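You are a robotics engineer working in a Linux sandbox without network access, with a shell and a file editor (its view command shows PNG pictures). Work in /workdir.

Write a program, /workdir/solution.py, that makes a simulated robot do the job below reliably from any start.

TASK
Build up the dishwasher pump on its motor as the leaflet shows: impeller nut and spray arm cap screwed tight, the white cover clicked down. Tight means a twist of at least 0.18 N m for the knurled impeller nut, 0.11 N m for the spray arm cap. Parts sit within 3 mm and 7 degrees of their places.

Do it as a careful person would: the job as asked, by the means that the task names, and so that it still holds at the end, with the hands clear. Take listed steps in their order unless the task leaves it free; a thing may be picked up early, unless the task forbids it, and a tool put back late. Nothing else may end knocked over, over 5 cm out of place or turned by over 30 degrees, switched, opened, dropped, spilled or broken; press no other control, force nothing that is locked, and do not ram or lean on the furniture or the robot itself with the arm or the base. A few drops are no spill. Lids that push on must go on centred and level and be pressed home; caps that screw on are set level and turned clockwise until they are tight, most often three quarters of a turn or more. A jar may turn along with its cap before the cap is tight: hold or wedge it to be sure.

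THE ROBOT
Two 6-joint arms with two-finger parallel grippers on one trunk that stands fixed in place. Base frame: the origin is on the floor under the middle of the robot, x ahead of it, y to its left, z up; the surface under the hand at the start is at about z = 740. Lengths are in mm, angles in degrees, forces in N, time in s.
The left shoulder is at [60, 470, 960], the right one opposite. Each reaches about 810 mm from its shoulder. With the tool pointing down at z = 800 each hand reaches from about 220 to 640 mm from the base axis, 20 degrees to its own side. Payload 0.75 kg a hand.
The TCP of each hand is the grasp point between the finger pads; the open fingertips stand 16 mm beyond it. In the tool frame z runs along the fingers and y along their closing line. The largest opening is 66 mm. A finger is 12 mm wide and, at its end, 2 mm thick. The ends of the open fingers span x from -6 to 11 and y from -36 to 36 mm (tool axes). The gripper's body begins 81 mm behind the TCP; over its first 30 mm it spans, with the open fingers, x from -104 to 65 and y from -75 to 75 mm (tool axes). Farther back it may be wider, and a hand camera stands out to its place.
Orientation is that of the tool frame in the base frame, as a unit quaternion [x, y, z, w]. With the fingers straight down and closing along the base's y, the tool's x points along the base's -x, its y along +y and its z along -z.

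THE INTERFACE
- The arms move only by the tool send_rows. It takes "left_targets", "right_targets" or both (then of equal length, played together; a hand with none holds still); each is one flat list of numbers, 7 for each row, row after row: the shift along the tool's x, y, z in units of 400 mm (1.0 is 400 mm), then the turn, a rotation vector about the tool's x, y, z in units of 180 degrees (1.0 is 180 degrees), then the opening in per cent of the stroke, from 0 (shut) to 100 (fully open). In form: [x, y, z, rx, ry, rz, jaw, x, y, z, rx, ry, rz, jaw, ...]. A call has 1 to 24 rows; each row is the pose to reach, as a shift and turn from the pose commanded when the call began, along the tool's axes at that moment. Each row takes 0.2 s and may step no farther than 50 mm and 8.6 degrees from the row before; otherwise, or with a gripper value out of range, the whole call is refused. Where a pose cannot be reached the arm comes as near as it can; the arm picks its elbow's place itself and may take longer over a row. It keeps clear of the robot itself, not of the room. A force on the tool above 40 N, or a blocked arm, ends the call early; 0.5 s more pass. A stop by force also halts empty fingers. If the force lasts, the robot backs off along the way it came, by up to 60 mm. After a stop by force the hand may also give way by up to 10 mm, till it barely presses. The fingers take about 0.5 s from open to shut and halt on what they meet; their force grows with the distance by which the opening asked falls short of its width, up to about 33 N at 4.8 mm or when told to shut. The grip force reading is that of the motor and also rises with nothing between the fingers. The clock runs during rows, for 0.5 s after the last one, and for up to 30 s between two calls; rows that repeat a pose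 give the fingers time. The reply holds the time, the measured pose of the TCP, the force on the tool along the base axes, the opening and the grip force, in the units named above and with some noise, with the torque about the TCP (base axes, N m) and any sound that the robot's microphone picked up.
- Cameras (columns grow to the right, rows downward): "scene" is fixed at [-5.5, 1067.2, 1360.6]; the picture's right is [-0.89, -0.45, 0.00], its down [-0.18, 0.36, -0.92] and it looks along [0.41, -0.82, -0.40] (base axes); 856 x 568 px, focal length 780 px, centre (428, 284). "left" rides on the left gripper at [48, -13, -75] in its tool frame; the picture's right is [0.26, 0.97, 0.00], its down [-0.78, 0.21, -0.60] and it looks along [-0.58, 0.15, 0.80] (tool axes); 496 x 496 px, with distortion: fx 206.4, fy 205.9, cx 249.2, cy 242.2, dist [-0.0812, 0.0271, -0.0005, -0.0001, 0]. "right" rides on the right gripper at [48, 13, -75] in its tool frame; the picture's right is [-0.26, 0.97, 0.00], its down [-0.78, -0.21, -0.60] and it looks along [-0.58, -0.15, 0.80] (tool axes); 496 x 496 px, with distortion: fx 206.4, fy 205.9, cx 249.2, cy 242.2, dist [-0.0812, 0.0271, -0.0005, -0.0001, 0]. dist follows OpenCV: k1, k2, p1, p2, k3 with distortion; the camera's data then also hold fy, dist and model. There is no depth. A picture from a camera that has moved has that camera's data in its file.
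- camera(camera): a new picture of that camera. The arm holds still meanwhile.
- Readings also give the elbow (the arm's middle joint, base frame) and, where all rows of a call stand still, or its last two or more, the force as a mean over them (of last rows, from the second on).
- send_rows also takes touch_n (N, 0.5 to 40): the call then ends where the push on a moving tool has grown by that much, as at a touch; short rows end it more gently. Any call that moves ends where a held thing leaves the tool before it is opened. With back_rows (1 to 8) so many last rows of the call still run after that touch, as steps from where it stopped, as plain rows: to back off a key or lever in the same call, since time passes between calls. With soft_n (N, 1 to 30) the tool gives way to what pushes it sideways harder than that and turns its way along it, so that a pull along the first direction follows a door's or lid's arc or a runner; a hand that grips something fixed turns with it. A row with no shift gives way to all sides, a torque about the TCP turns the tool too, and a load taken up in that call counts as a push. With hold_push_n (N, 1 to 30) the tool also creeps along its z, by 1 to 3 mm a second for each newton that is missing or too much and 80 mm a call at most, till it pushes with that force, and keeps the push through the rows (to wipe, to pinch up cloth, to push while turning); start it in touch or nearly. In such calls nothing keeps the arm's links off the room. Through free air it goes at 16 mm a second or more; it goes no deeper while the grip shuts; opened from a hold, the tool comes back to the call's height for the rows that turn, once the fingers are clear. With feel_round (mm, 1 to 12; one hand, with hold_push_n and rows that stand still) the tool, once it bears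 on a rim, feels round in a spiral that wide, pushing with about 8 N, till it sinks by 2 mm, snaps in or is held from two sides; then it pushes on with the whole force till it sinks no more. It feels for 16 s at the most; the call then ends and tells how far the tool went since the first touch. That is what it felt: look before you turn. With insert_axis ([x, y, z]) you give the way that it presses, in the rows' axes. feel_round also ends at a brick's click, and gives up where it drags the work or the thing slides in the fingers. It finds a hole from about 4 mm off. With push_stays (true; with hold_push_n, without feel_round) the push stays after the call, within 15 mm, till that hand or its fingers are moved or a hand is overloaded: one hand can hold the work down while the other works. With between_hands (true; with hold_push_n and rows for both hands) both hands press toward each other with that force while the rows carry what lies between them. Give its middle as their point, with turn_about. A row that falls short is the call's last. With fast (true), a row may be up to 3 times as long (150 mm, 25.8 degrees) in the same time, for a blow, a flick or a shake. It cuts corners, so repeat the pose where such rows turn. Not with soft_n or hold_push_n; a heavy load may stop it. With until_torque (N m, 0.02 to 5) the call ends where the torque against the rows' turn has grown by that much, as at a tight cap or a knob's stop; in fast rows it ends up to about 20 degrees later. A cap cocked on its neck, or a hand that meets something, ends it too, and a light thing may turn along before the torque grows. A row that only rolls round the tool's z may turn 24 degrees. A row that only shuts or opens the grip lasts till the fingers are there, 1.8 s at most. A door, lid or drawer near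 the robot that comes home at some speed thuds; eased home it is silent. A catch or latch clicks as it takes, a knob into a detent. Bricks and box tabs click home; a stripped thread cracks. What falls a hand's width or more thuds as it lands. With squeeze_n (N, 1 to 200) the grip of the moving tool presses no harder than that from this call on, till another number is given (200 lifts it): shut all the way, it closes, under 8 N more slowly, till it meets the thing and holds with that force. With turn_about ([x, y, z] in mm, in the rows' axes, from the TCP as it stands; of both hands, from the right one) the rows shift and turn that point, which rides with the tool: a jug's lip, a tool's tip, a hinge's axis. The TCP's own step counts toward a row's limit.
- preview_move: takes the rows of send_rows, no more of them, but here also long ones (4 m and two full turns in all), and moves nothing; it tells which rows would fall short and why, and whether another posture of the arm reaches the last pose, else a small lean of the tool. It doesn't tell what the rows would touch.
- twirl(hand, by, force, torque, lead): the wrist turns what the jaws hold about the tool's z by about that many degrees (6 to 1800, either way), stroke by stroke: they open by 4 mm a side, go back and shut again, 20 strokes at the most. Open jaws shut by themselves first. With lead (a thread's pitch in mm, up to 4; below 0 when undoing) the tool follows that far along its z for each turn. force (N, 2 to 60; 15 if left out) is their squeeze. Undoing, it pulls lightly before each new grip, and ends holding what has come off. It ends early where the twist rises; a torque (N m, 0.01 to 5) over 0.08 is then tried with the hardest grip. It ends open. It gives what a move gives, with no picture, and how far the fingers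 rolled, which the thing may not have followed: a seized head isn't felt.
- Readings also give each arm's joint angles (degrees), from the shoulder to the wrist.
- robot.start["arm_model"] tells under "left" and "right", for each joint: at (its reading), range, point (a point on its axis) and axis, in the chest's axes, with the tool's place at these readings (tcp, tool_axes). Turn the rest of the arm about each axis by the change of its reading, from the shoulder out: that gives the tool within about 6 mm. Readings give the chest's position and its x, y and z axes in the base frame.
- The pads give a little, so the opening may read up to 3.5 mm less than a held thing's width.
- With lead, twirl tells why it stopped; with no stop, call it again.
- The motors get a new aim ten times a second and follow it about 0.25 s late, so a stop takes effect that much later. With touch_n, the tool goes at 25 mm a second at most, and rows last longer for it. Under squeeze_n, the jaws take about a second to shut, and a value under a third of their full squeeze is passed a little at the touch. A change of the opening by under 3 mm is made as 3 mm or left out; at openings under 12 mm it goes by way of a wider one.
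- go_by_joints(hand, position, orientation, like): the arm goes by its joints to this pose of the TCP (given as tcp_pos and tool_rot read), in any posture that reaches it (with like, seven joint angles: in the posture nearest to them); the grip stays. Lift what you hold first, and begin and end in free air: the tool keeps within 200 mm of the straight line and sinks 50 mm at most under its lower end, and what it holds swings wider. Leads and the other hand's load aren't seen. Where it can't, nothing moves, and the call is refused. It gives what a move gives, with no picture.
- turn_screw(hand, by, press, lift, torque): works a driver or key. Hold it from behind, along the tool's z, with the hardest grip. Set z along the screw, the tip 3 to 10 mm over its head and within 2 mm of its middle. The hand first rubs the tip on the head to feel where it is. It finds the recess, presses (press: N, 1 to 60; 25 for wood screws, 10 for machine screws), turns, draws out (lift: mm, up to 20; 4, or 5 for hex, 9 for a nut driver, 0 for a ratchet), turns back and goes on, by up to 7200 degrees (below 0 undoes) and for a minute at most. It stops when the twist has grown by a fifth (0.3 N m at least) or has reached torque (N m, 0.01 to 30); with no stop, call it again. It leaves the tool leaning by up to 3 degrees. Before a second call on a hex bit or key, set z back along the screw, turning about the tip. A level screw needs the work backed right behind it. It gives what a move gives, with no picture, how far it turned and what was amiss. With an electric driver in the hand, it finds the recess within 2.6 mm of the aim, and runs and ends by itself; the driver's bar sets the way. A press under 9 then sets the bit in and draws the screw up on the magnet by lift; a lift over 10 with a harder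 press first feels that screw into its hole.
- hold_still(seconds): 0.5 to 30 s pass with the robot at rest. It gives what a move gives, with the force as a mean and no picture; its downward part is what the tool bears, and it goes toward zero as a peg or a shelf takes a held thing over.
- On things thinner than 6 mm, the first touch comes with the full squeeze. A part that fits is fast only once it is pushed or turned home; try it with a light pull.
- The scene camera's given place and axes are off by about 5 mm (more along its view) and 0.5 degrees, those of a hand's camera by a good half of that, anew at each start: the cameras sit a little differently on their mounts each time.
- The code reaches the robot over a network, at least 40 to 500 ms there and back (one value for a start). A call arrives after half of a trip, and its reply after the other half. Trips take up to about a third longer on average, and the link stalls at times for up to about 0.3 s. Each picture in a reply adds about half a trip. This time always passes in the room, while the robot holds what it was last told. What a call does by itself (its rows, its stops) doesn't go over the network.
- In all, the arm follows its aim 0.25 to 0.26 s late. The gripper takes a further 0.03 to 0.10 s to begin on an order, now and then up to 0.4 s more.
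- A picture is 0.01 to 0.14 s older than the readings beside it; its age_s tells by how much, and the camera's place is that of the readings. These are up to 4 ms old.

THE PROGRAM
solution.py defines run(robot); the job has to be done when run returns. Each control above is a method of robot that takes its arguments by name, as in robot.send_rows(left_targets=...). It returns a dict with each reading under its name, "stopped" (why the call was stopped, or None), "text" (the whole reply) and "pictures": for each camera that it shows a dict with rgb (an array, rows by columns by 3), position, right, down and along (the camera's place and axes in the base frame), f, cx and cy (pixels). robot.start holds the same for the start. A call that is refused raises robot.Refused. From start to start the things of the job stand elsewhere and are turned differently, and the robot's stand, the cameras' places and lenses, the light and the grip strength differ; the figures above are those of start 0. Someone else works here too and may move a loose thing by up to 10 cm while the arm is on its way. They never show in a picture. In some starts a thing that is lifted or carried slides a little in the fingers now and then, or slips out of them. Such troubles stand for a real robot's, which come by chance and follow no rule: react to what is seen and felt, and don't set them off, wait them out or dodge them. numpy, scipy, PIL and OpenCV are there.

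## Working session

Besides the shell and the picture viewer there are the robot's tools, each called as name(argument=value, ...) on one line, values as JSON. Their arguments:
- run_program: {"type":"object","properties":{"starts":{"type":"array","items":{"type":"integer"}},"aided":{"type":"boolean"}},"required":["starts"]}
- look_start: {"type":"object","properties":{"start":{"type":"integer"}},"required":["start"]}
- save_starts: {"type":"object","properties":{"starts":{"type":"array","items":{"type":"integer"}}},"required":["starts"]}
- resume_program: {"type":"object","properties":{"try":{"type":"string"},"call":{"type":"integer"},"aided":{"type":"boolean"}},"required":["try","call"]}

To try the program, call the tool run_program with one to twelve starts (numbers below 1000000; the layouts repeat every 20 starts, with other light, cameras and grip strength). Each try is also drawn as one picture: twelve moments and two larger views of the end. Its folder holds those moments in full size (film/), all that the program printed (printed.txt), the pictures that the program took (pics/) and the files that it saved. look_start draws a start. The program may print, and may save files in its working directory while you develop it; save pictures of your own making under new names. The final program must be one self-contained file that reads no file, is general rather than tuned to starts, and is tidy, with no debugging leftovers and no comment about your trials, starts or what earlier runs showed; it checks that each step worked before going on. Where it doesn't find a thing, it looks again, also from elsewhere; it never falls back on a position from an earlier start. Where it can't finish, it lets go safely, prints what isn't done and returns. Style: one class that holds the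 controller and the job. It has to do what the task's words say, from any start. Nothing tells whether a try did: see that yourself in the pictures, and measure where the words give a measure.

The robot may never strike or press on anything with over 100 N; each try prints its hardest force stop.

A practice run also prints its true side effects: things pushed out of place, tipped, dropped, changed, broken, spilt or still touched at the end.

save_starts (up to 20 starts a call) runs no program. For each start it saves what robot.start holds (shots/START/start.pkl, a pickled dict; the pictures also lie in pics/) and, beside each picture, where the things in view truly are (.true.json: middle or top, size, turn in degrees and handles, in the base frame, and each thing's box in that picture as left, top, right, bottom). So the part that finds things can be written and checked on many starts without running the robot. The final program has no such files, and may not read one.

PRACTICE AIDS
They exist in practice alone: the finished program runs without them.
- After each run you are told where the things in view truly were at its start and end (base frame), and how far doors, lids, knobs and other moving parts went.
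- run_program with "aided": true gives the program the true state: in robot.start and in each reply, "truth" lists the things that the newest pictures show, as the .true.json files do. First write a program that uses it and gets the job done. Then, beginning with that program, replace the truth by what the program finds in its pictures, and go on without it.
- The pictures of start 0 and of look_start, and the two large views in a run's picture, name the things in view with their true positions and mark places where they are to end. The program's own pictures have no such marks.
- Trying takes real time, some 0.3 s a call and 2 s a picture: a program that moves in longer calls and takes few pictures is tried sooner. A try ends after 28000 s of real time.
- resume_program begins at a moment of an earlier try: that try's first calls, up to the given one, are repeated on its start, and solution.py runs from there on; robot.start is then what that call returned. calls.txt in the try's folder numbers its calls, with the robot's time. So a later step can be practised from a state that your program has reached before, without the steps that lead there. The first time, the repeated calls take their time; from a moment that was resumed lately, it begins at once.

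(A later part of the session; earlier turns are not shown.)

```bash
cd /workdir && head -c 29000 src/e_job.py
```

```text
    # ------------------------------------------------------------------ gripping

    @staticmethod
    def grip_pose(foot, tip_height, heading, lean, aside=0):
        """Tool pose with an upright thing between the pads, and the fingertips this high over its foot."""
        axes = pointing(heading, lean)
        rise = tip_height + 3.8 * np.cos(np.radians(lean)) + 5 * np.sin(np.radians(lean))
        return foot + rise * UP - axes @ [3, aside, 13], axes

    def close_on(self, hand, name, tip_height, width, heading, lean, squeeze):
        """Comes down over a thing, keeping an eye on it, and shuts the fingers."""
        def pose(above):
            foot, axes = self.pose(name)
            foot = foot + (axes[:, 2] - UP) * tip_height
            return self.grip_pose(foot, tip_height + above, heading, lean, ASIDE.get(name, 0))

        clear = top_of(name) - tip_height
        self.travel(hand, *pose(clear + 45))
        self.check(self.picture(hand), name, 4)
        self.set_jaws(hand, width + 20)
        self.move(hand, *pose(clear + 8), step=25)
        self.check(self.picture(hand), name, 1)
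        self.move(hand, *pose(5), step=12)
        self.settle(hand, *pose(0))
        self.set_jaws(hand, 0, squeeze_n=squeeze)
        if not max(width - 5, 1.2) < self.gap(hand) < width + 1.5:
            raise Trouble(f'the fingers did not close on the {name}', name)

    def clearance(self, name, foot, heading, lean):
        """Least distance from the hand to other things on its way down to grip a part that stands here.

        It is below zero where they would meet, or where a finger is across a tray's rim from the part.
        """
        finger = np.vstack([np.linspace(FINGER_HULLS[0][:4], FINGER_HULLS[0][4:], 6).reshape(-1, 3), FINGER_HULLS[1]])
        finger = finger + [0, PARTS[name].width / 2 + 10, 0]
        place, axes = self.grip_pose(foot, PARTS[name].grip, heading, lean, ASIDE.get(name, 0))
        points = place + np.vstack([finger, finger * [1, -1, 1], BODY]) @ axes.T
        posts = [(self.foot(other), outer, top) for other in self.support if other != name
                 for _, outer, _, top in SHAPES[other].tubes]
        if 'spray arm' in self.support and name != 'spray arm':
            along = turn([0, 0, self.blade])[:, 0]
            posts += [(self.foot('spray arm') + out * along, 17, 16) for out in range(-140, 141, 14)]
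        gaps = np.array([(np.hypot(*(points - base)[:, :2].T) - radius, points[:, 2] - base[2] - top)
                         for base, radius, top in posts])
        room = np.linalg.norm(np.maximum(gaps, 0), axis=1) + np.minimum(gaps.max(1), 0)
        short_of_rim = self.beyond_rim(points[points[:, 2] < RIM]) * np.sign(self.beyond_rim(foot))
        return min([room.min(), *(short_of_rim - 4)])

    def roomy_heading(self, name, foot, wished, lean):
        """A heading near the one wished at which the hand has room around a part that stands here."""
        def merit(heading):
            return min(self.clearance(name, foot, heading, lean), 10) - abs(heading - wished) / 30

        return self.blade if name == 'spray arm' else max(wished + np.arange(-60, 61, 6), key=merit)

    def plan_grip(self, name, attempt):
        """Heading and lean for taking a part: clear of the others, and within reach at the motor too."""
        part, hand, foot = PARTS[name], PARTS[name].hand, self.foot(name)
        over_motor = np.r_[self.foot('motor')[:2], self.stack_top() + part.grip + 28]
        lean_there = max(8, least_lean(hand, over_motor, self.working_heading(name)))

        def lean(heading):
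            return max(lean_there, least_lean(hand, foot + (part.grip + 50) * UP, heading))

        def merit(heading):
            room = self.clearance(name, foot, heading, lean(heading))
            return min(room, 10) - abs(heading - wished) / 30 - (lean(heading) - lean_there) / 5

        wished = bearing(hand, foot) + (0, 0, 45, -45, 90, -90)[attempt % 6]
        heading = self.blade if name == 'spray arm' else max(bearing(hand, foot) + np.arange(-90, 91, 6), key=merit)
        return heading, lean(heading)

    def pick(self, name, attempt):
        """Takes up a part; one that lies close by the motor is drawn out at a slant."""
        part, hand = PARTS[name], PARTS[name].hand
        if name == 'spray arm':
            place = self.foot(name) + 150 * UP
            self.travel(hand, place, pointing(self.blade, least_lean(hand, place, self.blade)))
            view = self.picture(hand)
            self.check(view, name, 4)
            self.find_blades([view])
        heading, lean = self.plan_grip(name, attempt)
        foot, loose = self.foot(name), self.support[name] == 'table'
        x, y, _ = self.foot('motor') - foot
        cramped = loose and np.hypot(x, y) < 115 and self.clearance(name, foot, heading, lean) < 1
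        if cramped:
            heading, lean = self.roomy_heading(name, foot, np.degrees(np.arctan2(y, x)), SLANT), SLANT
        self.close_on(hand, name, part.grip, part.width, heading, lean, part.squeeze)
        (origin, frame), level = self.tool(hand), turn([0, 0, heading])
        offset, tilt = (self.foot(name) - origin) @ frame, self.state[self.slot[name]][3:]
        offset[1] = ASIDE.get(name, 0)
        awkward = cramped or loose and np.hypot(*tilt) > 7
        if loose and not awkward or name not in self.spots:
            self.spots[name] = self.foot(name)
        self.support[name], self.attitude[name] = hand, frame.T @ level
        self.forget(name, [*(frame @ offset @ level), 0, tilt @ level[:2, 1]], [.8, .6, .8, .5, 1])
        self.move(hand, origin + 35 * UP - 35 * cramped * level[:, 0], frame, step=20, touching=True)
        view = self.picture(hand)
        self.measure(view, [name])
        self.check_hold(view, name)
        if awkward and np.linalg.norm(foot - self.spots[name]) > 15:
            raise Trouble(f'the {name} lay awkwardly; it is put back and taken anew')

    def still_held(self, name):
        return self.gap(self.support[name]) > max(PARTS[name].width - 5.5, 1)

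    def check_hold(self, view, name):
        """Makes sure that a part is still held; it has to be seen unless the shaft or tower guides it."""
        if not self.still_held(name):
            raise Trouble(f'the {name} slipped out', name)
        off = self.foot(name) - self.place_for(name, PARTS[name].mouth)
        guided = np.hypot(*off[:2]) < 4 and off[2] < -5
        if self.follow(view, name) < SEEN and not guided:
            raise Trouble(f'the {name} sits askew in the fingers', name)

    def watch(self, name, slack):
        """Measures how a part sits in the fingers, and the motor, which may be so many mm off."""
        view = self.picture(self.support[name])
        self.check_hold(view, name)
        self.check(view, 'motor', slack)

    def working_heading(self, name):
        return BLADE_HEADING if name == 'spray arm' else bearing(PARTS[name].hand, self.foot('motor'))

    def carrying_pose(self, name, foot, axes=None):
        """Tool pose at which a held part has its foot at this place and, given no axes, stands upright."""
        hand = self.support[name]
        (origin, frame), (place, own) = self.tool(hand), self.pose(name)
        offset = (place - origin) @ frame
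        if axes is None:
            axis = own[:, 2] @ frame
            ahead = unit(np.cross([0, 1, 0], axis))
            level = turn([0, 0, self.working_heading(name)])
            for lean in range(7):
                axes = level @ turn([0, -lean, 0]) @ np.array([ahead, np.cross(axis, ahead), axis])
                if stretch(hand, foot - axes @ offset, axes) <= REACH + 8:
                    break
            else:
                raise Trouble(f'the {name} cannot be brought there as it sits in the fingers', name)
        return foot - axes @ offset, axes

    def let_go(self, hand, spread=10):
        """Opens the fingers a little and lifts them clear."""
        self.set_jaws(hand, self.gap(hand) + spread + 3)
        place, axes = self.tool(hand)
        self.move(hand, place + 8 * UP, axes, touching=True)
        self.move(hand, place + 20 * UP, axes)
        self.rise(hand)

    def put_back(self, name):
        """Sets a held part down where it lay."""
        part, hand, spot = PARTS[name], PARTS[name].hand, self.spots[name]
        lean = np.degrees(np.arccos(-self.attitude[name][2, 2]))
        axes = turn([0, 0, self.roomy_heading(name, spot, bearing(hand, spot), lean)]) @ self.attitude[name].T
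        self.travel(hand, *self.carrying_pose(name, spot + 30 * UP, axes))
        for height in range(20, -3, -3):
            place, _ = self.carrying_pose(name, spot + height * UP, axes)
            place[2] = max(place[2], spot[2] + part.grip + 14)
            self.move(hand, place, axes, touching=True)
            if self.tool(hand)[0][2] > place[2] + 4:
                break
        self.lay(name, spot, 5)
        self.let_go(hand)

    # ------------------------------------------------------------------ the motor

    def stack_top(self):
        return max(self.foot(name)[2] + top_of(name) for name in ['motor'] + self.on_motor())

    def best_stand(self):
        """Where between the trays both hands get at the motor best, one of them upright."""
        here = self.foot('motor')
        left, right = ([spot[1] for name, spot in self.spots.items() if PARTS[name].hand == hand] for hand in HANDS)
        if len(left) < 3 or len(right) < 3:
            return here
        front = sorted(spot[0] for spot in self.spots.values())[1] - 25
        lane = np.arange(max(right) + 140, min(left) - 122, 6)

        def cost(place):
            near, far = sorted(stretch(hand, place + 190 * UP, pointing(0, 0)) for hand in HANDS)
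            way = np.linalg.norm(place - here)
            return max(near, 560) + max(far, 590) / 3 + (way > 0) * (8 + .05 * way)

        return min([here] + [np.array([x, y, TABLE]) for x in np.arange(front, here[0], 10) for y in lane], key=cost)

    def drag(self, hand, way):
        """Slides what a hand grips along the table; the soft arm has to be aimed well ahead of it."""
        aim, axes = self.tool(hand)
        end, ahead = aim + way, unit(way)
        for _ in range(60):
            place = self.tool(hand)[0]
            rest = (end - place) * [1, 1, 0]
            if rest @ ahead < 3 or np.linalg.norm(aim - place) > 60 or self.gap(hand) < 5:
                break
            aim = aim + np.clip(rest - ahead * max(rest @ ahead - 8, 0), -8, 8)
            self.move(hand, aim, axes, touching=True)

    def bring_motor(self):
        """Slides the motor, held low on its shaft, to where the hands can work on it."""
        height = max([64] + [PARTS[name].seat + top_of(name) + 3 for name in self.on_motor()])
        if height > 100 or np.linalg.norm(self.foot('motor') - self.stand) < 20:
            return
        goal = self.best_stand()
        for _ in range(4):
            here = self.foot('motor')
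            if np.linalg.norm(goal - here) < 12:
                self.stand = here
                return
            hand = self.nearest_hand(here)
            self.take_turn(hand)
            self.close_on(hand, 'motor', height, 10, bearing(hand, here), least_lean(hand, here + 135 * UP), 200)
            here, start = self.foot('motor'), self.tool(hand)[0]
            self.drag(hand, goal - here)
            self.lay('motor', here + self.tool(hand)[0] - start, 3)
            self.let_go(hand, 20)
            self.set_jaws(hand, STROKE)
            self.check(self.picture(hand), 'motor', 3)
        raise Trouble('the motor does not come along', 'motor')

    # ------------------------------------------------------------------ fitting

    def place_for(self, name, height):
        return np.r_[self.foot(PARTS[name].onto)[:2], TABLE + height]

    def lower(self, name, height, axes=None):
        """Moves a held part over its place, with its foot this high.  Gives what it then misses by."""
        self.move(self.support[name], *self.carrying_pose(name, self.place_for(name, height), axes),
                  step=15, touching=axes is not None)
        self.watch(name, .3)
        return self.foot(name) - self.place_for(name, height)

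    def sink(self, name, heights, axes):
        """Lowers a held part through these heights till it catches.  Gives how high its foot then is."""
        for height in heights:
            for extra in (0, 2, 4):
                miss = self.lower(name, height - extra, axes)[2] - extra
                if miss < 2.2 or self.reply[self.support[name] + '_contact_force'][2] > 4:
                    break
            if miss > 2.2:
                break
        return height + miss

    def insert(self, name):
        """Carries the held part to the motor and down over the shaft or tower.

        A part that catches when it is well on slides the rest of the way once it is let go.
        """
        part, hand = PARTS[name], PARTS[name].hand
        top = self.stack_top() - TABLE
        self.travel(hand, *self.carrying_pose(name, self.place_for(name, top + 20)))
        self.watch(name, 4)
        if part.mouth < top - 10:
            self.lower(name, top + 5)
        heights = sorted({max(part.mouth - depth, part.let_go) for depth in (2, 7, 16, 99)}, reverse=True)
        well_on = part.mouth - (.5 if name in THREADS else 6)
        for _ in range(4):
            self.lower(name, part.mouth + 9)
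            for _ in range(3):
                if np.hypot(*self.lower(name, part.mouth + 3)[:2]) < 1:
                    break
            axes = self.carrying_pose(name, self.place_for(name, part.mouth))[1]
            if self.sink(name, heights, axes) < well_on:
                return
        raise Trouble(f'the {name} does not go on', name)

    def check_seat(self, hand, name, height):
        """Makes sure that a part sits this high on the motor."""
        self.set_on_motor(name, height)
        self.set_jaws(hand, STROKE)
        view = self.picture(hand)
        self.check(view, 'motor', 1.5)
        there, best = self.fit_of(view, name), self.follow(view, name)
        miss = np.linalg.norm(self.foot(name) - self.foot('motor') - height * UP)
        if best < SEEN or (miss > 3 and there < .6 * best):
            raise Trouble(f'the {name} is not on its seat', name)
        if miss > 2:
            self.set_on_motor(name, height)

    def unsettle_cover(self, lift):
        """Allows that the loose cover has shifted, with all that is on it."""
        riders = [name for name in self.on_motor() if 'cover' in (name, PARTS[name].onto)]
        for way, spread in enumerate((1.5, 1.5, lift)):
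            slots = [self.slot[name][way] for name in riders]
            self.cov[np.ix_(slots, slots)] += spread ** 2

    def centre_cover(self, hand):
        """Shifts the loose cover onto the motor's axis, by its tower or the uppermost part on that."""
        name = self.on_motor()[-1]
        for other in self.done[list(PARTS).index('filter'):]:
            self.set_on_motor(other, PARTS[other].seat)
        self.loosen('filter', [1, 1, 0, 0, 0])
        self.unsettle_cover(.5)
        for side, slack in ((-60, 4), (60, 1), (0, 0)):
            axes = pointing(bearing(hand, self.foot('motor')) + side, 0)
            self.travel(hand, np.r_[self.foot('motor')[:2], self.safe_height(hand)] + 70 * axes[:, 0], axes)
            self.check(self.picture(hand), 'motor', slack)
        self.close_on(hand, name, PARTS[name].grip, PARTS[name].width, self.blade, 0, 200)
        place, axes = self.tool(hand)
        for _ in range(6):
            self.move(hand, place + 6 * UP, axes, touching=True)
            self.unsettle_cover(2)
            self.check(self.picture(hand), 'motor', 0)
            offset = (self.foot('cover') - self.foot('motor')) * [1, 1, 0]
            if np.linalg.norm(offset) < .7:
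                break
            place = place - .8 * offset
        self.move(hand, np.r_[self.tool(hand)[0][:2], place[2] - 1], axes, touching=True)
        self.let_go(hand)

    def press_cover(self, hand):
        """Pushes on the cover with a fingertip on each side of its tower, giving way to side forces."""
        place, axes = self.grip_pose(self.foot('cover'), 62, self.blade, 0)
        self.travel(hand, place, axes, step=25)
        for _ in range(22):
            force = np.array(self.reply[hand + '_contact_force'])
            if self.clicked or force[2] > 35:
                break
            place = place + np.r_[.15 * force[:2] * (force[2] > 8), -3]
            self.move(hand, place, axes, touching=True)
        self.relax(hand)
        self.rise(hand)

    def click_down(self):
        """Presses the cover till it snaps, which it does only when it is centred."""
        hand = self.nearest_hand(self.foot('motor'))
        self.take_turn(hand)
        self.travel(hand, *self.grip_pose(self.foot('cover'), 135, self.blade, 0))
        view = self.picture(hand)
        self.check(view, 'motor', 4)
        if 'spray arm' in self.done:
            self.find_blades([view])
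        for attempt in range(4):
            if attempt:
                self.centre_cover(hand)
            self.press_cover(hand)
            if self.clicked:
                self.unsettle_cover(1)
                return self.set_on_motor('cover', PARTS['cover'].seat)
        raise Trouble('the cover does not click')

    def grip_on_axis(self, hand, name, place, axes, squeezes):
        """Takes hold of a threaded part, anew if the tool is off its axis and would swing it around."""
        for _ in range(4):
            self.set_jaws(hand, PARTS[name].width + 18)
            self.settle(hand, place, axes)
            self.set_jaws(hand, 0, squeeze_n=squeezes[0])
            if np.hypot(*(self.tool(hand)[0] - place)[:2]) < 1.1:
                break
        for squeeze in squeezes[1:]:
            self.set_jaws(hand, 0, squeeze_n=squeeze)
        if abs(self.gap(hand) - PARTS[name].width + 1) > 4:
            raise Trouble(f'the fingers did not close on the {name}', name)

    def stroke(self, hand, name, firm, pose):
        """Grips a threaded part and turns it.  Gives how that ended: 'tight', 'slipped' or 'free'.

        A firm stroke is short and slow, and after its stop it gives the part a few degrees more.
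        """
        squeezes, twist = THREADS[name][firm]
        self.grip_on_axis(hand, name, *pose, squeezes)
        place, axes = self.tool(hand)
        self.move(hand, place - 2.5 * UP, axes, touching=True)
        stopped = self.send(hand, np.arange(1, 25) * (2 if firm else 12), until_torque=twist)
        tight = 'torque grew' in (stopped or '')
        if stopped and not tight and 'left the tool' not in stopped:
            raise Trouble(stopped, name)
        if tight and firm:
            self.relax(hand)
            self.send(hand, np.arange(1, 5) * 1.5, until_torque=1.3 * twist)
        outcome = 'tight' if tight else 'slipped' if self.gap(hand) < PARTS[name].width - 4 else 'free'
        self.set_jaws(hand, PARTS[name].width + 18)
        return outcome

    def screw(self, name):
        """Runs a part down its thread, then turns it till two firm strokes have ended on its twist."""
        part, hand = PARTS[name], self.nearest_hand(self.foot('motor'))
        arm, heading = self.arms[hand], bearing(hand, self.foot('motor'))

        def pose(above, roll, back=0):
            axes = pointing(heading + roll, 0)
            return np.r_[self.foot(name)[:2], TABLE + part.seat + part.grip + 19.5 + above] - back * axes[:, 0], axes

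        self.take_turn(hand)
        self.travel(hand, *pose(45, 0))
        self.check(self.picture(hand), 'motor', 4)
        self.set_jaws(hand, part.width + 18)
        self.move(hand, *pose(8, 0), step=20)
        firm, stops = False, 0
        for _ in range(20):
            self.drive(hand, np.r_[arm.joints[:5], -140])
            self.doubt(name, 1.5)
            self.check(self.picture(hand), 'motor', 1)
            # A long stroke needs the part on the tool's axis, a firm one in the middle of the pads.
            outcome = self.stroke(hand, name, firm, pose(0, 140, back=2.5 * firm))
            stops = 0 if outcome == 'free' else stops + (firm and outcome == 'tight')
            if stops == 2 or part.onto == 'cover' and not self.clicked:
                break
            firm = outcome != 'free'
        self.rise(hand)
        self.drive(hand, np.r_[arm.joints[:5], 0])
        if part.onto == 'cover' and not self.clicked:
            raise Trouble('the cover came loose')
        if stops < 2:
            raise Trouble(f'the {name} does not get tight', name)
        self.check_seat(hand, name, part.seat)

    def fit(self, name, attempt):
        """Does what is left to do to get a part in place."""
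        part, hand = PARTS[name], PARTS[name].hand
        for thing in ('motor', name):
            if thing not in self.support:
                self.search(thing)
        self.bring_motor()
        height = part.let_go if name in THREADS else part.seat
        if self.support[name] != 'motor' or self.foot(name)[2] > TABLE + height + 3:
            self.take_turn(hand)
            self.pick(name, attempt)
            self.insert(name)
            if name == 'spray arm':
                self.blade = BLADE_HEADING
            self.set_on_motor(name, height)
            self.let_go(hand)
            self.check_seat(hand, name, height)
        if 'cover' in self.on_motor() and not self.clicked:
            self.click_down()
        if name in THREADS:
            self.screw(name)

    # ------------------------------------------------------------------ the job

    def free_hands(self):
        """Puts down what a hand holds, opens the fingers and lifts them clear."""
        for hand in HANDS:
            name = self.held(hand)
            if name:
                self.relax(hand)
                if self.still_held(name):
                    self.put_back(name)
                else:
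                    self.lay(name, self.foot(name), 50)
            if self.arms[hand].jaw == 0:
                self.let_go(hand)
            self.rise(hand)

    def recover(self, trouble):
        """Gets back to free hands, with every thing at a known place."""
        held = [self.held(hand) for hand in HANDS]
        self.free_hands()
        for name in ('motor', *PARTS):
            if name in (trouble.lost, *held) or (name == 'motor' and name not in self.support):
                self.search(name)

    def start_afresh(self):
        """Drops what was measured so far, in case that is what is wrong, and looks over the table again."""
        self.free_hands()
        for hand in HANDS:
            self.forget(hand, self.state[self.slot[hand]], ARM_SPREAD)
        self.support = dict.fromkeys(self.on_motor(), 'motor')
        for name in self.on_motor():
            self.set_on_motor(name, PARTS[name].seat if name in self.done else self.foot(name)[2] - TABLE)
        self.survey()

    def complete(self, name):
        """Fits a part, starting over whenever a step goes wrong."""
        trouble = None
        for attempt in range(ATTEMPTS):
            try:
                if attempt == ATTEMPTS // 2:
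                    self.start_afresh()
                if trouble:
                    self.recover(trouble)
                self.fit(name, attempt)
                return self.done.append(name)
            except Trouble as new:
                print(f'{name}: {new}')
                trouble = new
        raise Trouble(f'the {name} could not be fitted')

    def run(self):
        try:
            self.survey()
            for name in PARTS:
                self.complete(name)
        except Trouble as trouble:
            print(f'Giving up: {trouble}')
        try:
            self.free_hands()
            for hand in HANDS:
                self.station(hand, *PARK)
        except Trouble as trouble:
            print(f'The hands are not parked: {trouble}')
        left = [name for name in PARTS if name not in self.done]
        print('Not done: ' + ', '.join(left) if left else 'The pump is built up.')


def run(robot):
    PumpBuilder(robot).run()
```

```bash
cd /workdir && cat src/b_model.py
```

```text
class PumpBuilder:
    """The robot's controller and the job."""

    def __init__(self, robot):
        self.robot = robot
        self.reply = robot.start
        # The belief: a block of errors for each arm, then place and tilt of each thing.
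        sizes = [(hand, len(ARM_SPREAD)) for hand in HANDS] + [(name, 5) for name in SHAPES]
        ends = np.cumsum([size for _, size in sizes])
        self.slot = {key: np.arange(end - size, end) for (key, size), end in zip(sizes, ends)}
        self.state = np.zeros(ends[-1])
        self.cov = np.eye(ends[-1])
        self.support = {}           # what carries each known thing: 'table', 'motor' or a hand
        self.attitude = {}          # of a held thing, in the tool frame
        self.spots = {}             # where each part was last seen lying
        self.trays = {}             # middle and axes of each hand's tray
        self.stand = np.zeros(3)    # where the motor was brought to
        self.blade = 0              # heading of the spray arm
        self.done = []              # the parts that are in place
        self.clicked = False        # whether the cover is heard to be home
        self.arms = {}
        for hand in HANDS:
            self.forget(hand, 0, ARM_SPREAD)
            (place, axes), picture = self.reading(hand), robot.start['pictures'][hand]
            lens_place, lens_axes = self.lens_reading(picture)
            mount = (axes.T @ (lens_place - place), axes.T @ lens_axes)
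            self.arms[hand] = Record(given_mount=mount, mount=mount, gains=1, jaw=100., last_view=None,
                                     trim=np.zeros((2, 6)), joints=self.joints(hand, place, axes))
            self.arms[hand].gains = self.colour_gains(self.view_of(hand, picture))

    # ------------------------------------------------------------------ kinematics

    @staticmethod
    def chain(hand, joints):
        """Tool pose at these joint angles, and its derivative (shift, then turn)."""
        place, axes, hinges, pivots = SHOULDER[hand], np.eye(3), [], []
        for angle, axis, link in zip(joints, JOINT_AXES, LINKS):
            hinges.append(axes[:, axis])
            pivots.append(place)
            axes = axes @ turn(np.eye(3)[axis] * angle)
            place = place + axes @ link
        return place, axes, np.c_[np.radians(np.cross(hinges, place - np.array(pivots))), hinges].T

    def solve(self, forward, hand, place, axes, joints, calm=0):
        """Joint angles near the given ones at which forward() gives the pose.

        calm keeps the forearm from rolling far where the wrist is nearly straight.
        """
        weight, calm = np.array([1, 1, 1, 3, 3, 3]), calm * np.eye(6)[3]
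        for _ in range(8):
            at, frame = forward(hand, joints)[:2]
            slope = self.chain(hand, joints)[2] * weight[:, None]
            miss = np.r_[place - at, turn_of(axes @ frame.T)] * weight
            step = np.linalg.solve(slope.T @ slope + np.diag(calm + .05), slope.T @ miss - calm * joints)
            joints = joints + step / max(1, np.abs(step).max() / 20)
            if np.abs(step).max() < .005:
                break
        return joints

    def reading(self, hand):
        return (np.array(self.reply[hand + '_tcp_pos'], float),
                Rotation.from_quat(self.reply[hand + '_tool_rot']).as_matrix())

    @staticmethod
    def lens_reading(picture):
        left, _, right = np.linalg.svd(np.c_[picture['right'], picture['down'], picture['along']])
        return np.array(picture['position'], float), left @ right

    def joints(self, hand, place, axes):
        """The arm's angles as read, refined by the more finely read pose."""
        sign = -SIDE[hand]
        read = np.delete(self.reply[hand + '_joint angles'], 2) * [sign, 1, 1, sign, 1, sign]
        return self.solve(self.chain, hand, place, axes, read)

    def tool(self, hand, joints=None, state=None):
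        """Where the tool truly is when its joints read like this."""
        error = (self.state if state is None else state)[self.slot[hand]]
        joints = self.arms[hand].joints if joints is None else joints
        place, axes, _ = self.chain(hand, joints + error[:6])
        base = turn([error[9], error[10], 0])
        place = SHOULDER[hand] + error[6:9] + base @ (place - SHOULDER[hand])
        axes = base @ axes
        return place + axes @ error[14:17], axes @ turn(error[11:14])

    # ------------------------------------------------------------------ belief

    def forget(self, key, value, spread):
        """Starts a block of the belief afresh."""
        slot = self.slot[key]
        self.state[slot] = value
        self.cov[slot, :] = self.cov[:, slot] = 0
        self.cov[slot, slot] = np.square(spread)

    def loosen(self, key, spread):
        self.cov[self.slot[key], self.slot[key]] += np.square(spread)

    def pose(self, name, state=None):
        """Middle of a thing's foot, and its axes."""
        state = self.state if state is None else state
        own = state[self.slot[name]]
        place, axes, support = own[:3], turn([own[3], own[4], 0]), self.support[name]
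        if support in HANDS:
            origin, frame = self.tool(support, state=state)
            frame = frame @ self.attitude[name]
            return origin + frame @ place, frame @ axes
        if name == 'spray arm':
            axes = axes @ turn([0, 0, self.blade])
        return place + (state[self.slot['motor']][:3] if support == 'motor' else 0), axes

    def foot(self, name):
        return self.pose(name)[0]

    def on_motor(self):
        return [name for name in PARTS if self.support.get(name) == 'motor']

    def landmark(self, name):
        """What shows best where a thing is: the motor is hidden once the filter is on."""
        return 'filter' if name == 'motor' and 'filter' in self.on_motor() else name

    def beyond_rim(self, points):
        """How far outside the nearest tray each point lies; below zero it is in the tray."""
        return np.min([(np.abs((points[..., :2] - middle) @ axes) - TRAY_SPAN).max(-1)
                       for middle, axes in self.trays.values()], 0)

    def lay(self, name, place, spread):
        """Notes a thing as standing loose near this place, on a tray or on the table."""
        self.support[name] = 'table'
        on_tray = name in PARTS and (PARTS[name].hand not in self.trays or self.beyond_rim(place) < 0)
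        height, tilt = (.01, .1) if name == 'motor' else (1.5, 1) if self.spots else (1.2, .1)
        self.forget(name, [place[0], place[1], TRAY if on_tray else TABLE, 0, 0],
                    [spread, spread, height, tilt, tilt])

    def set_on_motor(self, name, height):
        self.support[name] = 'motor'
        self.forget(name, [0, 0, height, 0, 0], [.5, .5, .5, .3, .3])
```

```bash
cd /workdir && cat src/c_vision.py
```

```text
    # ------------------------------------------------------------------ pictures

    def view_of(self, hand, picture):
        """Prepares a hand camera's picture; its camera data are the arm's newest reading."""
        arm = self.arms[hand]
        place, axes = self.lens_reading(picture)
        axes = axes @ arm.given_mount[1].T
        place = place - axes @ arm.given_mount[0]
        arm.joints = self.joints(hand, place, axes)
        image = cv2.GaussianBlur((picture['rgb'] * arm.gains).astype(np.float32), (0, 0), .7)
        view = Record(hand=hand, joints=arm.joints, image=image, field=edge_field(image),
                      gap=self.reply[hand + '_finger_gap'],
                      matrix=np.array([[picture['f'], 0, picture['cx']],
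                                       [0, picture.get('fy', picture['f']), picture['cy']], [0, 0, 1]]),
                      dist=np.array(picture.get('dist', np.zeros(5)), float))
        view.clear = self.clear_of_fingers(view)
        return view

    @staticmethod
    def colour_gains(view):
        """Gains that take out a camera's colour cast, as the fingers show it, and brighten a dark picture."""
        inside = cv2.erode(1 - view.clear, np.ones((25, 25), np.uint8), borderValue=0)
        inside[int(.8 * len(inside)):] = 0
        fingers = view.image[inside > 0]
        cast = fingers[fingers.sum(1) < np.percentile(fingers.sum(1), 70)].mean(0) / FINGER_TINT
        return cast.mean() / cast * max(1, 140 / np.median(view.image[view.clear > 0]))

    def lens(self, view, state=None):
        place, axes = self.tool(view.hand, view.joints, state)
        offset, frame = self.arms[view.hand].mount
        return place + axes @ offset, axes @ frame

    @staticmethod
    def project(view, points):
        """Pixels of points given in the camera's frame."""
        k1, k2, p1, p2, _ = view.dist
        depth = np.maximum(points[..., 2], .3 * np.hypot(points[..., 0], points[..., 1]) + 1e-6)
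        x, y = points[..., 0] / depth, points[..., 1] / depth
        square = x * x + y * y
        gain = 1 + k1 * square + k2 * square ** 2
        bent = np.stack([x * gain + 2 * p1 * x * y + p2 * (square + 2 * x * x),
                         y * gain + 2 * p2 * x * y + p1 * (square + 2 * y * y)], -1)
        return bent * view.matrix.diagonal()[:2] + view.matrix[:2, 2]

    def trace(self, view, points, tangents):
        """Edge points in the picture: their pixels and normals, and how they move (in all, and
        along the normals) per mm of shift and degree of turn about the camera's axes."""
        pixels = self.project(view, points)
        shift = np.stack([self.project(view, points + step) - pixels for step in np.eye(3) * .01], -1) * 100
        along = unit(np.einsum('nij,nj->ni', shift, tangents))
        normals = np.c_[-along[:, 1], along[:, 0]]
        motion = np.dstack([shift, np.radians(np.cross(points[:, None], shift))])
        return Record(pixels=pixels, normals=normals, motion=motion,
                      slope=np.einsum('ni,nij->nj', normals, motion))

    def clear_of_fingers(self, view):
        """Mask of the pixels that the gripper leaves free."""
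        offset, frame = self.arms[view.hand].mount
        mask = np.ones(view.image.shape[:2], np.uint8)
        share = np.linspace(0, 1, 12)[:, None, None, None]
        for side, hull in itertools.product((-1, 1), FINGER_HULLS):
            corners = ((np.array(hull) + [0, view.gap / 2, 0]) * [1, side, 1] - offset) @ frame
            points = (corners[:, None] * share + corners * (1 - share)).reshape(-1, 3)
            points = points[points[:, 2] > .45 * np.hypot(points[:, 0], points[:, 1])]
            if len(points) > 2:
                outline = cv2.convexHull(self.project(view, points).round().astype(np.int32))
                cv2.fillConvexPoly(mask, outline, 0)
        mask[int(.87 * len(mask)):] = 0
        return cv2.erode(mask, np.ones((7, 7), np.uint8), borderValue=0)

    @staticmethod
    def find_edges(view, drawn, window, falling=False):
        """Distance along each normal to the nearest clear edge, and a weight for it."""
        pixels, normals = drawn.pixels, drawn.normals
        steps = np.arange(-window - 1, window + 1.1, .5)
        line = pixels[:, None] + steps[:, None] * normals[:, None]
        across = np.c_[-normals[:, 1], normals[:, 0]][:, None]
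        profile = sum(sample(view.image, line + k * across, cv2.INTER_CUBIC) for k in (-1, 0, 1)) / 3
        change = profile[:, 2:] - profile[:, :-2]
        strength = -change.mean(2) if falling else np.sqrt((change ** 2).mean(2))
        before, here, after = strength[:, :-2], strength[:, 1:-1], strength[:, 2:]
        steps = steps[2:-2]
        peaks = np.where((here >= before) & (here > after) & (here > 1.5), here, 0)
        best = np.argmax(np.sqrt(peaks) * np.exp(-(steps / window) ** 2), 1)
        before, here, after, peak = (a[np.arange(len(best)), best] for a in (before, here, after, peaks))
        offset = steps[best] + .25 * np.clip((before - after) / (before - 2 * here + after - 1e-6), -1, 1)
        return offset, np.minimum(peak / 8, 1) / (1 + (offset / (.35 * window)) ** 2)

    def calibrate_mount(self, views):
        """Finds how a camera sits on its hand from the outlines of the open fingers."""
        arm = self.arms[views[0].hand]
        offset, frame = arm.given_mount

        def outline(view, offset, frame):
            points, tangents = [], []
            for side, (start, end, count) in itertools.product((-1, 1), FINGER_EDGES):
                line = (np.linspace(start, end, count) + [0, view.gap / 2, 0]) * [1, side, 1]
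                points.append(line)
                tangents.append(np.gradient(line, axis=0) * side)
            return (np.vstack(points) - offset) @ frame, np.vstack(tangents) @ frame

        shifts = np.array(list(itertools.product(*(np.arange(-n, n + .1, .8) for n in (10, 8, 14)))))
        points, tangents = outline(views[0], offset, frame)
        normals = self.trace(views[0], points, tangents).normals
        pixels = self.project(views[0], points + shifts[:, None])
        grey = np.mean([np.log(view.image.mean(2) + 30) for view in views], 0)
        contrast = np.clip(sample(grey, pixels - 2 * normals) - sample(grey, pixels + 2 * normals), -.2, .6)
        error = np.r_[shifts[np.argmax(contrast.mean(1) - (shifts ** 2).sum(1) / 2000)], 0, 0, 0]
        prior = np.diag(1 / np.square([3, 3, 3, .3, .3, .3]))
        for window in (4, 3, 2, 1.5, 1.5, None):
            axes = frame @ turn(-error[3:])
            arm.mount = (offset - axes @ error[:3], axes)
            if window:
                info, pull = prior.copy(), -prior @ error
                for view in views:
                    drawn = self.trace(view, *outline(view, *arm.mount))
                    miss, weight = self.find_edges(view, drawn, window, falling=True)
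                    info += 3 * drawn.slope.T @ (drawn.slope * weight[:, None])
                    pull += 3 * drawn.slope.T @ (miss * weight)
                error = error + np.linalg.solve(info, pull)
        for view in views:
            view.clear = self.clear_of_fingers(view)

    # ------------------------------------------------------------------ measuring

    def outline(self, view, name):
        """The edge points of a thing that the camera should see, in the thing's frame."""
        shape = SHAPES[name]
        lens_place, lens_axes = self.lens(view)
        place, axes = self.pose(name)
        eye = (lens_place - place) @ axes
        points, tangents = [], []
        for radius, height in shape.circles:
            size = abs(radius) * view.matrix[0, 0] / np.linalg.norm(eye - height * UP)
            ring = circle(abs(radius), height, int(np.clip(2.5 * size, 16, 140)))
            points.append(ring)
            tangents.append(np.cross(UP, ring) / radius)
        aside = np.hypot(*eye[:2])
        for (radius, bottom, top), side in itertools.product(shape.walls, (-1, 1)):
            count = int(.4 * (top - bottom) * view.matrix[0, 0] * aside / np.sum((eye - top * UP) ** 2))
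            if aside > 1.2 * radius and count:
                angle = np.arctan2(eye[1], eye[0]) + side * np.arccos(radius / aside)
                heights = bottom + (top - bottom) * (np.arange(count) + .5) / count
                points.append(radius * np.array([np.cos(angle), np.sin(angle), 0]) + heights[:, None] * UP)
                tangents.append(np.tile(side * UP, (count, 1)))
        points, tangents = np.vstack(points), np.vstack(tangents)
        facing = ~blocked(points, eye, shape.tubes, .25)
        points, tangents = points[facing], tangents[facing]
        world = place + points @ axes.T
        seen = sample(view.clear, self.project(view, (world - lens_place) @ lens_axes)[None],
                      cv2.INTER_NEAREST)[0] > 0
        for other in self.support:
            if other != name and seen.any():
                origin, frame = self.pose(other)
                sight = (world - origin) @ frame, (lens_place - origin) @ frame
                seen &= ~blocked(*sight, SHAPES[other].tubes, .2)
                if other == 'spray arm':
                    seen &= ~behind_blades(*sight)
        return Record(points=points[seen], tangents=tangents[seen], share=seen.mean())

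    def draw(self, view, name, outline):
        (lens_place, lens_axes), (place, axes) = self.lens(view), self.pose(name)
        frame = lens_axes.T @ axes
        return self.trace(view, outline.points @ frame.T + (place - lens_place) @ lens_axes,
                          outline.tangents @ frame.T)

    @staticmethod
    def agreement(view, pixels, normals):
        """How well the picture's edges run along each outline, from 0 to 1."""
        return (sample(view.field, pixels) * doubled(normals)).sum(2).mean(1)

    def match(self, view, drawn, cov, limit):
        """The likely change of pose that best lays an outline on the picture's edges, and its fit.

        The search covers the three ways in which the outline is least certain, up to limit pixels.
        """
        few = slice(None, None, len(drawn.pixels) // 120 + 1)
        motion = drawn.motion[few]
        root = np.linalg.cholesky(cov + 1e-6 * np.eye(6))
        _, sizes, ways = np.linalg.svd(motion.reshape(-1, 6) @ root / np.sqrt(len(motion)), False)
        spans = np.minimum(2.7 * sizes[:3] + [1, 1, 0], limit)
        pace = max(.6, np.cbrt(np.prod(np.maximum(spans, 1)) / 2000))
        grid = np.stack(np.meshgrid(*(pace * np.arange(-n, n + 1) for n in spans // pace)), -1).reshape(-1, 3)
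        far = ((grid / spans) ** 2).sum(1)
        changes = (grid[far <= 1] / sizes[:3]) @ ways[:3] @ root.T
        fits = self.agreement(view, drawn.pixels[few] + np.tensordot(changes, motion, (1, 2)), drawn.normals[few])
        best = np.argmax(fits - .05 * far[far <= 1])
        return changes[best], fits[best]

    def sensitivity(self, view, name):
        """How a thing shifts and turns in the camera's frame with each entry of the state."""
        def relative(state):
            (lens_place, lens_axes), (place, axes) = self.lens(view, state), self.pose(name, state)
            return (place - lens_place) @ lens_axes, lens_axes.T @ axes

        support = self.support[name]
        keys = {name} if support == view.hand else {name, view.hand, support} - {'table'}
        place, axes = relative(self.state)
        slope = np.zeros((6, len(self.state)))
        for index in np.concatenate([self.slot[key] for key in keys]):
            state = self.state.copy()
            state[index] += .01
            moved, turned = relative(state)
            spin = turned @ axes.T
            spin = (spin - spin.T)[[2, 0, 1], [1, 2, 0]] / 2
            slope[:, index] = 100 * np.r_[moved - place - np.cross(spin, place), np.degrees(spin)]
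        return slope

    def measure(self, view, names=None, search=24, least=SEEN, trust=1):
        """Corrects the belief by a picture of these things, or of all that are not in a hand.

        Gives the fit of each one that should be in view.
        """
        arm = self.arms[view.hand]
        if arm.last_view is not view:
            moved = 99 if arm.last_view is None else np.abs(view.joints - arm.last_view.joints).max()
            keep = .9 * np.exp(-moved / 25)
            play = self.slot[view.hand][11:]
            self.state[play] *= keep
            self.cov[play, :] *= keep
            self.cov[:, play] *= keep
            self.cov[play, play] += (1 - keep ** 2) * ARM_SPREAD[11:] ** 2
            arm.last_view = view
        fits, used = {}, {}
        for name in names or [name for name in self.support if self.support[name] not in HANDS]:
            if np.linalg.norm(self.foot(name) - self.lens(view)[0]) > 480:
                continue
            outline = self.outline(view, name)
            if len(outline.points) < (16 if outline.share > .25 else 40):
                continue
            drawn = self.draw(view, name, outline)
            outline.slope = self.sensitivity(view, name)
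            change, fits[name] = self.match(view, drawn, outline.slope @ self.cov @ outline.slope.T, search)
            if fits[name] > least:
                outline.miss = drawn.slope @ change
                used[name] = outline
        start, prior = self.state.copy(), np.linalg.inv(self.cov)
        info = prior
        for window in (None, 3, 2, 1.5, 1.5) if used else ():
            info, pull = prior.copy(), prior @ (start - self.state)
            for name, outline in used.items():
                drawn = self.draw(view, name, outline)
                if window:
                    miss, weight = self.find_edges(view, drawn, window)
                else:
                    miss, weight = outline.miss, np.full(len(outline.miss), .5)
                weight = trust * weight / len(weight) / OUTLINE_ERROR ** 2
                # Blur makes a thing look a little larger or smaller; that swelling is solved away.
                slope = np.c_[drawn.slope, np.ones(len(miss)), miss]
                sums = slope.T @ (slope * weight[:, None])
                sums -= np.outer(sums[6], sums[6]) / (sums[6, 6] + 1 / .25 ** 2)
                info += outline.slope.T @ sums[:6, :6] @ outline.slope
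                pull += outline.slope.T @ sums[:6, 7]
            self.state = self.state + np.linalg.solve(info, pull)
        self.cov = np.linalg.inv(info)
        for name, outline in used.items():
            fits[name] = self.fit_of(view, name, outline)
        return fits

    def fit_of(self, view, name, outline=None):
        """How well a picture shows a thing just where it is believed to be."""
        outline = outline or self.outline(view, name)
        if len(outline.points) < 16:
            return 0
        drawn = self.draw(view, name, outline)
        return self.agreement(view, drawn.pixels[None], drawn.normals)[0]

    def follow(self, view, name):
        """Measures a part anew where the picture shows that it has shifted.  Gives its fit."""
        fit = self.fit_of(view, name)
        for slack in (1, 4):
            kept = self.state.copy(), self.cov.copy()
            self.doubt(name, slack)
            better = self.measure(view, [name]).get(name, 0)
            if better > max(fit + .1, SEEN):
                fit = better
            else:
                self.state, self.cov = kept
        return fit

    # ------------------------------------------------------------------ finding

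    def colour_fits(self, view, name):
        """Whether the picture has a thing's colour where the thing is believed to be."""
        shape, place = SHAPES[name], self.foot(name)
        lens_place, lens_axes = self.lens(view)
        colours = []
        for ring in (shape.face, (1.3 * radius_of(name) + 8, 0)):
            pixels = self.project(view, (place + circle(*ring, 32) - lens_place) @ lens_axes)[None]
            free = sample(view.clear, pixels, cv2.INTER_NEAREST) > 0
            if not free.any():
                return False
            colours.append(np.median(sample(view.image, pixels)[free], 0) + 1)
        (red, green, blue), light = colours[0], colours[0].sum() / colours[1].sum()
        grey = colours[0].max() < 1.28 * colours[0].min()
        if self.support[name] == 'motor' and name not in ('filter', 'cap') and shape.colour in ('black', 'pale'):
            return grey                 # there it is no darker or lighter than what lies around it
        return {'black': grey and light < .78,
                'pale': grey and light > .95,
                'green': green > 1.1 * max(red, blue),
                'blue': blue > 1.45 * red and blue > 1.2 * green,
                'yellow': blue < .85 * green and .95 * green < red < 1.33 * green and light > .7,
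                'red': red > 1.27 * max(green, blue)}[shape.colour]

    def from_above(self, view, low, high, height, cell):
        """The edges that a picture shows in a level rectangle with these corners."""
        lens_place, lens_axes = self.lens(view)
        plane = lens_axes.T @ np.c_[[cell, 0, 0], [0, cell, 0], np.r_[low, height] - lens_place]
        maps = cv2.initUndistortRectifyMap(view.matrix, view.dist, np.linalg.inv(plane), np.eye(3),
                                           tuple(((high - low) / cell).astype(int)), cv2.CV_32FC1)
        field = edge_field(cv2.remap(view.image, *maps, cv2.INTER_LINEAR))
        return field * cv2.remap(view.clear, *maps, cv2.INTER_NEAREST)[..., None]

    def candidates(self, view, name):
        """Places on the table where the picture shows circles like the thing's."""
        low, high = np.array(REGIONS[PARTS[name].hand if name in PARTS else name])
        mark = self.landmark(name)
        shape, cell, margin = SHAPES[mark], 1.25, radius_of(name) + 5
        ground = TRAY if name != 'motor' else TABLE if mark == name else TABLE + PARTS[mark].seat
        votes = 0
        for height in {height for _, height in shape.circles}:
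            field = self.from_above(view, low - margin, high + margin, ground + height, cell)
            for radius in (abs(r) / cell for r, z in shape.circles if z == height):
                grid = square_grid(int(radius) + 2)
                band = np.exp(-(np.linalg.norm(grid, axis=2) - radius) ** 2)
                votes = votes + correlate(field, unit(grid), band / band.sum() * np.sqrt(radius))
        peaks = np.argwhere((votes == cv2.dilate(votes, np.ones((9, 9), np.uint8))) & (votes > 0))
        peaks = peaks[np.argsort(-votes[tuple(peaks.T)])]
        places = low - margin + cell * peaks[:40, ::-1]
        return places[((places > low) & (places < high)).all(1)][:15]

    def find_tray(self, views):
        """Middle and axes of the tray whose rim a hand's pictures show best."""
        low, high = np.array(REGIONS[views[0].hand])
        cell = 2.5
        field = sum(self.from_above(view, low - 30, high + 30, RIM - 2, cell) for view in views)
        grid = cell * square_grid(int(np.linalg.norm(TRAY_SPAN) / cell) + 4)

        def fit(heading):
            axes = turn([0, 0, heading])[:2, :2]
            beyond = np.abs(grid @ axes) - TRAY_SPAN
            votes = correlate(field, axes.T[beyond.argmax(2)], np.exp(-(beyond.max(2) / 5) ** 2))
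            _, score, _, peak = cv2.minMaxLoc(votes)
            return score, low - 30 + cell * np.array(peak), axes

        return max(map(fit, np.arange(-90, 90, 1.5)), key=lambda result: result[0])[1:]

    def fit_leaning(self, view, name):
        """Measures a part that may lean on a rim or on another part.  Gives its fit."""
        (x, y, _), state, cov, results = self.foot(name), self.state, self.cov, []
        for tilt in circle(12, 0, 6)[:, :2]:
            self.state, self.cov = state.copy(), cov.copy()
            self.forget(name, [x, y, TRAY + .15 * radius_of(name), *tilt], [4, 4, 3, 5, 5])
            results.append((self.measure(view, [name], search=8, least=.2).get(name, 0), self.state, self.cov))
        fit, self.state, self.cov = max(results, key=lambda result: result[0])
        return fit

    def score(self, view, name, place, leaning):
        """How clearly a picture shows a thing at this place on the table; it counts above zero."""
        kept, mark, fit = (self.state.copy(), self.cov.copy(), dict(self.support)), self.landmark(name), 0
        self.lay(name, place, 40)
        outline = self.outline(view, mark)
        share = outline.share * (1 if mark == name else 2)      # the stack hides half of its landmark
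        if len(outline.points) >= 12 and share > .5 and self.colour_fits(view, mark):
            if leaning:
                fit = self.fit_leaning(view, name) - .1         # with more freedom, more things fit
            else:
                fit = self.match(view, self.draw(view, mark, outline), np.diag([1, 1, 1, 0, 0, 0]), 2)[1]
        self.state, self.cov, self.support = kept
        return (fit - SEEN) * share

    def find(self, name, views, leaning=False):
        """Searches the pictures for a thing that stands free of the known ones.

        It is measured only loosely, since one thing alone would mislead the arm's calibration.
        """
        taken = [(self.foot(other)[:2], .8 * (radius_of(other) + radius_of(name)))
                 for other in self.support if other != name and self.support[other] == 'table']
        sightings = [Record(view=view, place=place, score=self.score(view, name, place, leaning))
                     for view in views for place in self.candidates(view, name)
                     if within_reach(name, place) and all(np.linalg.norm(place - at) > least for at, least in taken)]
        sightings = [sighting for sighting in sightings if sighting.score > 0]
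        for sighting in sightings:
            near = [s for s in sightings if np.linalg.norm(s.place - sighting.place) < 30]
            sighting.backing = 2 * sighting.score + sum(
                max([s.score for s in near if s.view is view], default=0) for view in views)
        best = max(sightings, key=lambda sighting: sighting.backing, default=None)
        if best is None or best.score < .2:
            return False
        self.lay(name, best.place, 40)
        if leaning:
            self.fit_leaning(best.view, name)
        else:
            self.measure(best.view, [self.landmark(name)], search=3, trust=.07)
        for view in views:
            if view is not best.view:
                self.measure(view, [self.landmark(name)], search=45, least=SEEN + .15, trust=.07)
        if name == 'spray arm':
            self.find_blades(views)
        return True

    def find_blades(self, views):
        """Finds the direction in which the spray arm lies."""
        points = np.vstack([BLADE_EDGE * [x, y, 1] for x in (-1, 1) for y in (-1, 1)])
        hub, lenses = self.foot('spray arm'), [self.lens(view) for view in views]

        def fit(heading):
            axes, total = turn([0, 0, heading]), 0
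            for view, (lens_place, lens_axes) in zip(views, lenses):
                drawn = self.trace(view, (hub + points @ axes.T - lens_place) @ lens_axes,
                                   np.tile(axes[:, 0] @ lens_axes, (len(points), 1)))
                free = sample(view.clear, drawn.pixels[None], cv2.INTER_NEAREST)[0]
                total += self.agreement(view, drawn.pixels[None], drawn.normals * free[:, None])[0]
            return total

        self.blade = max(bearing(views[0].hand, hub) + np.arange(-90, 90, .5), key=fit)
```

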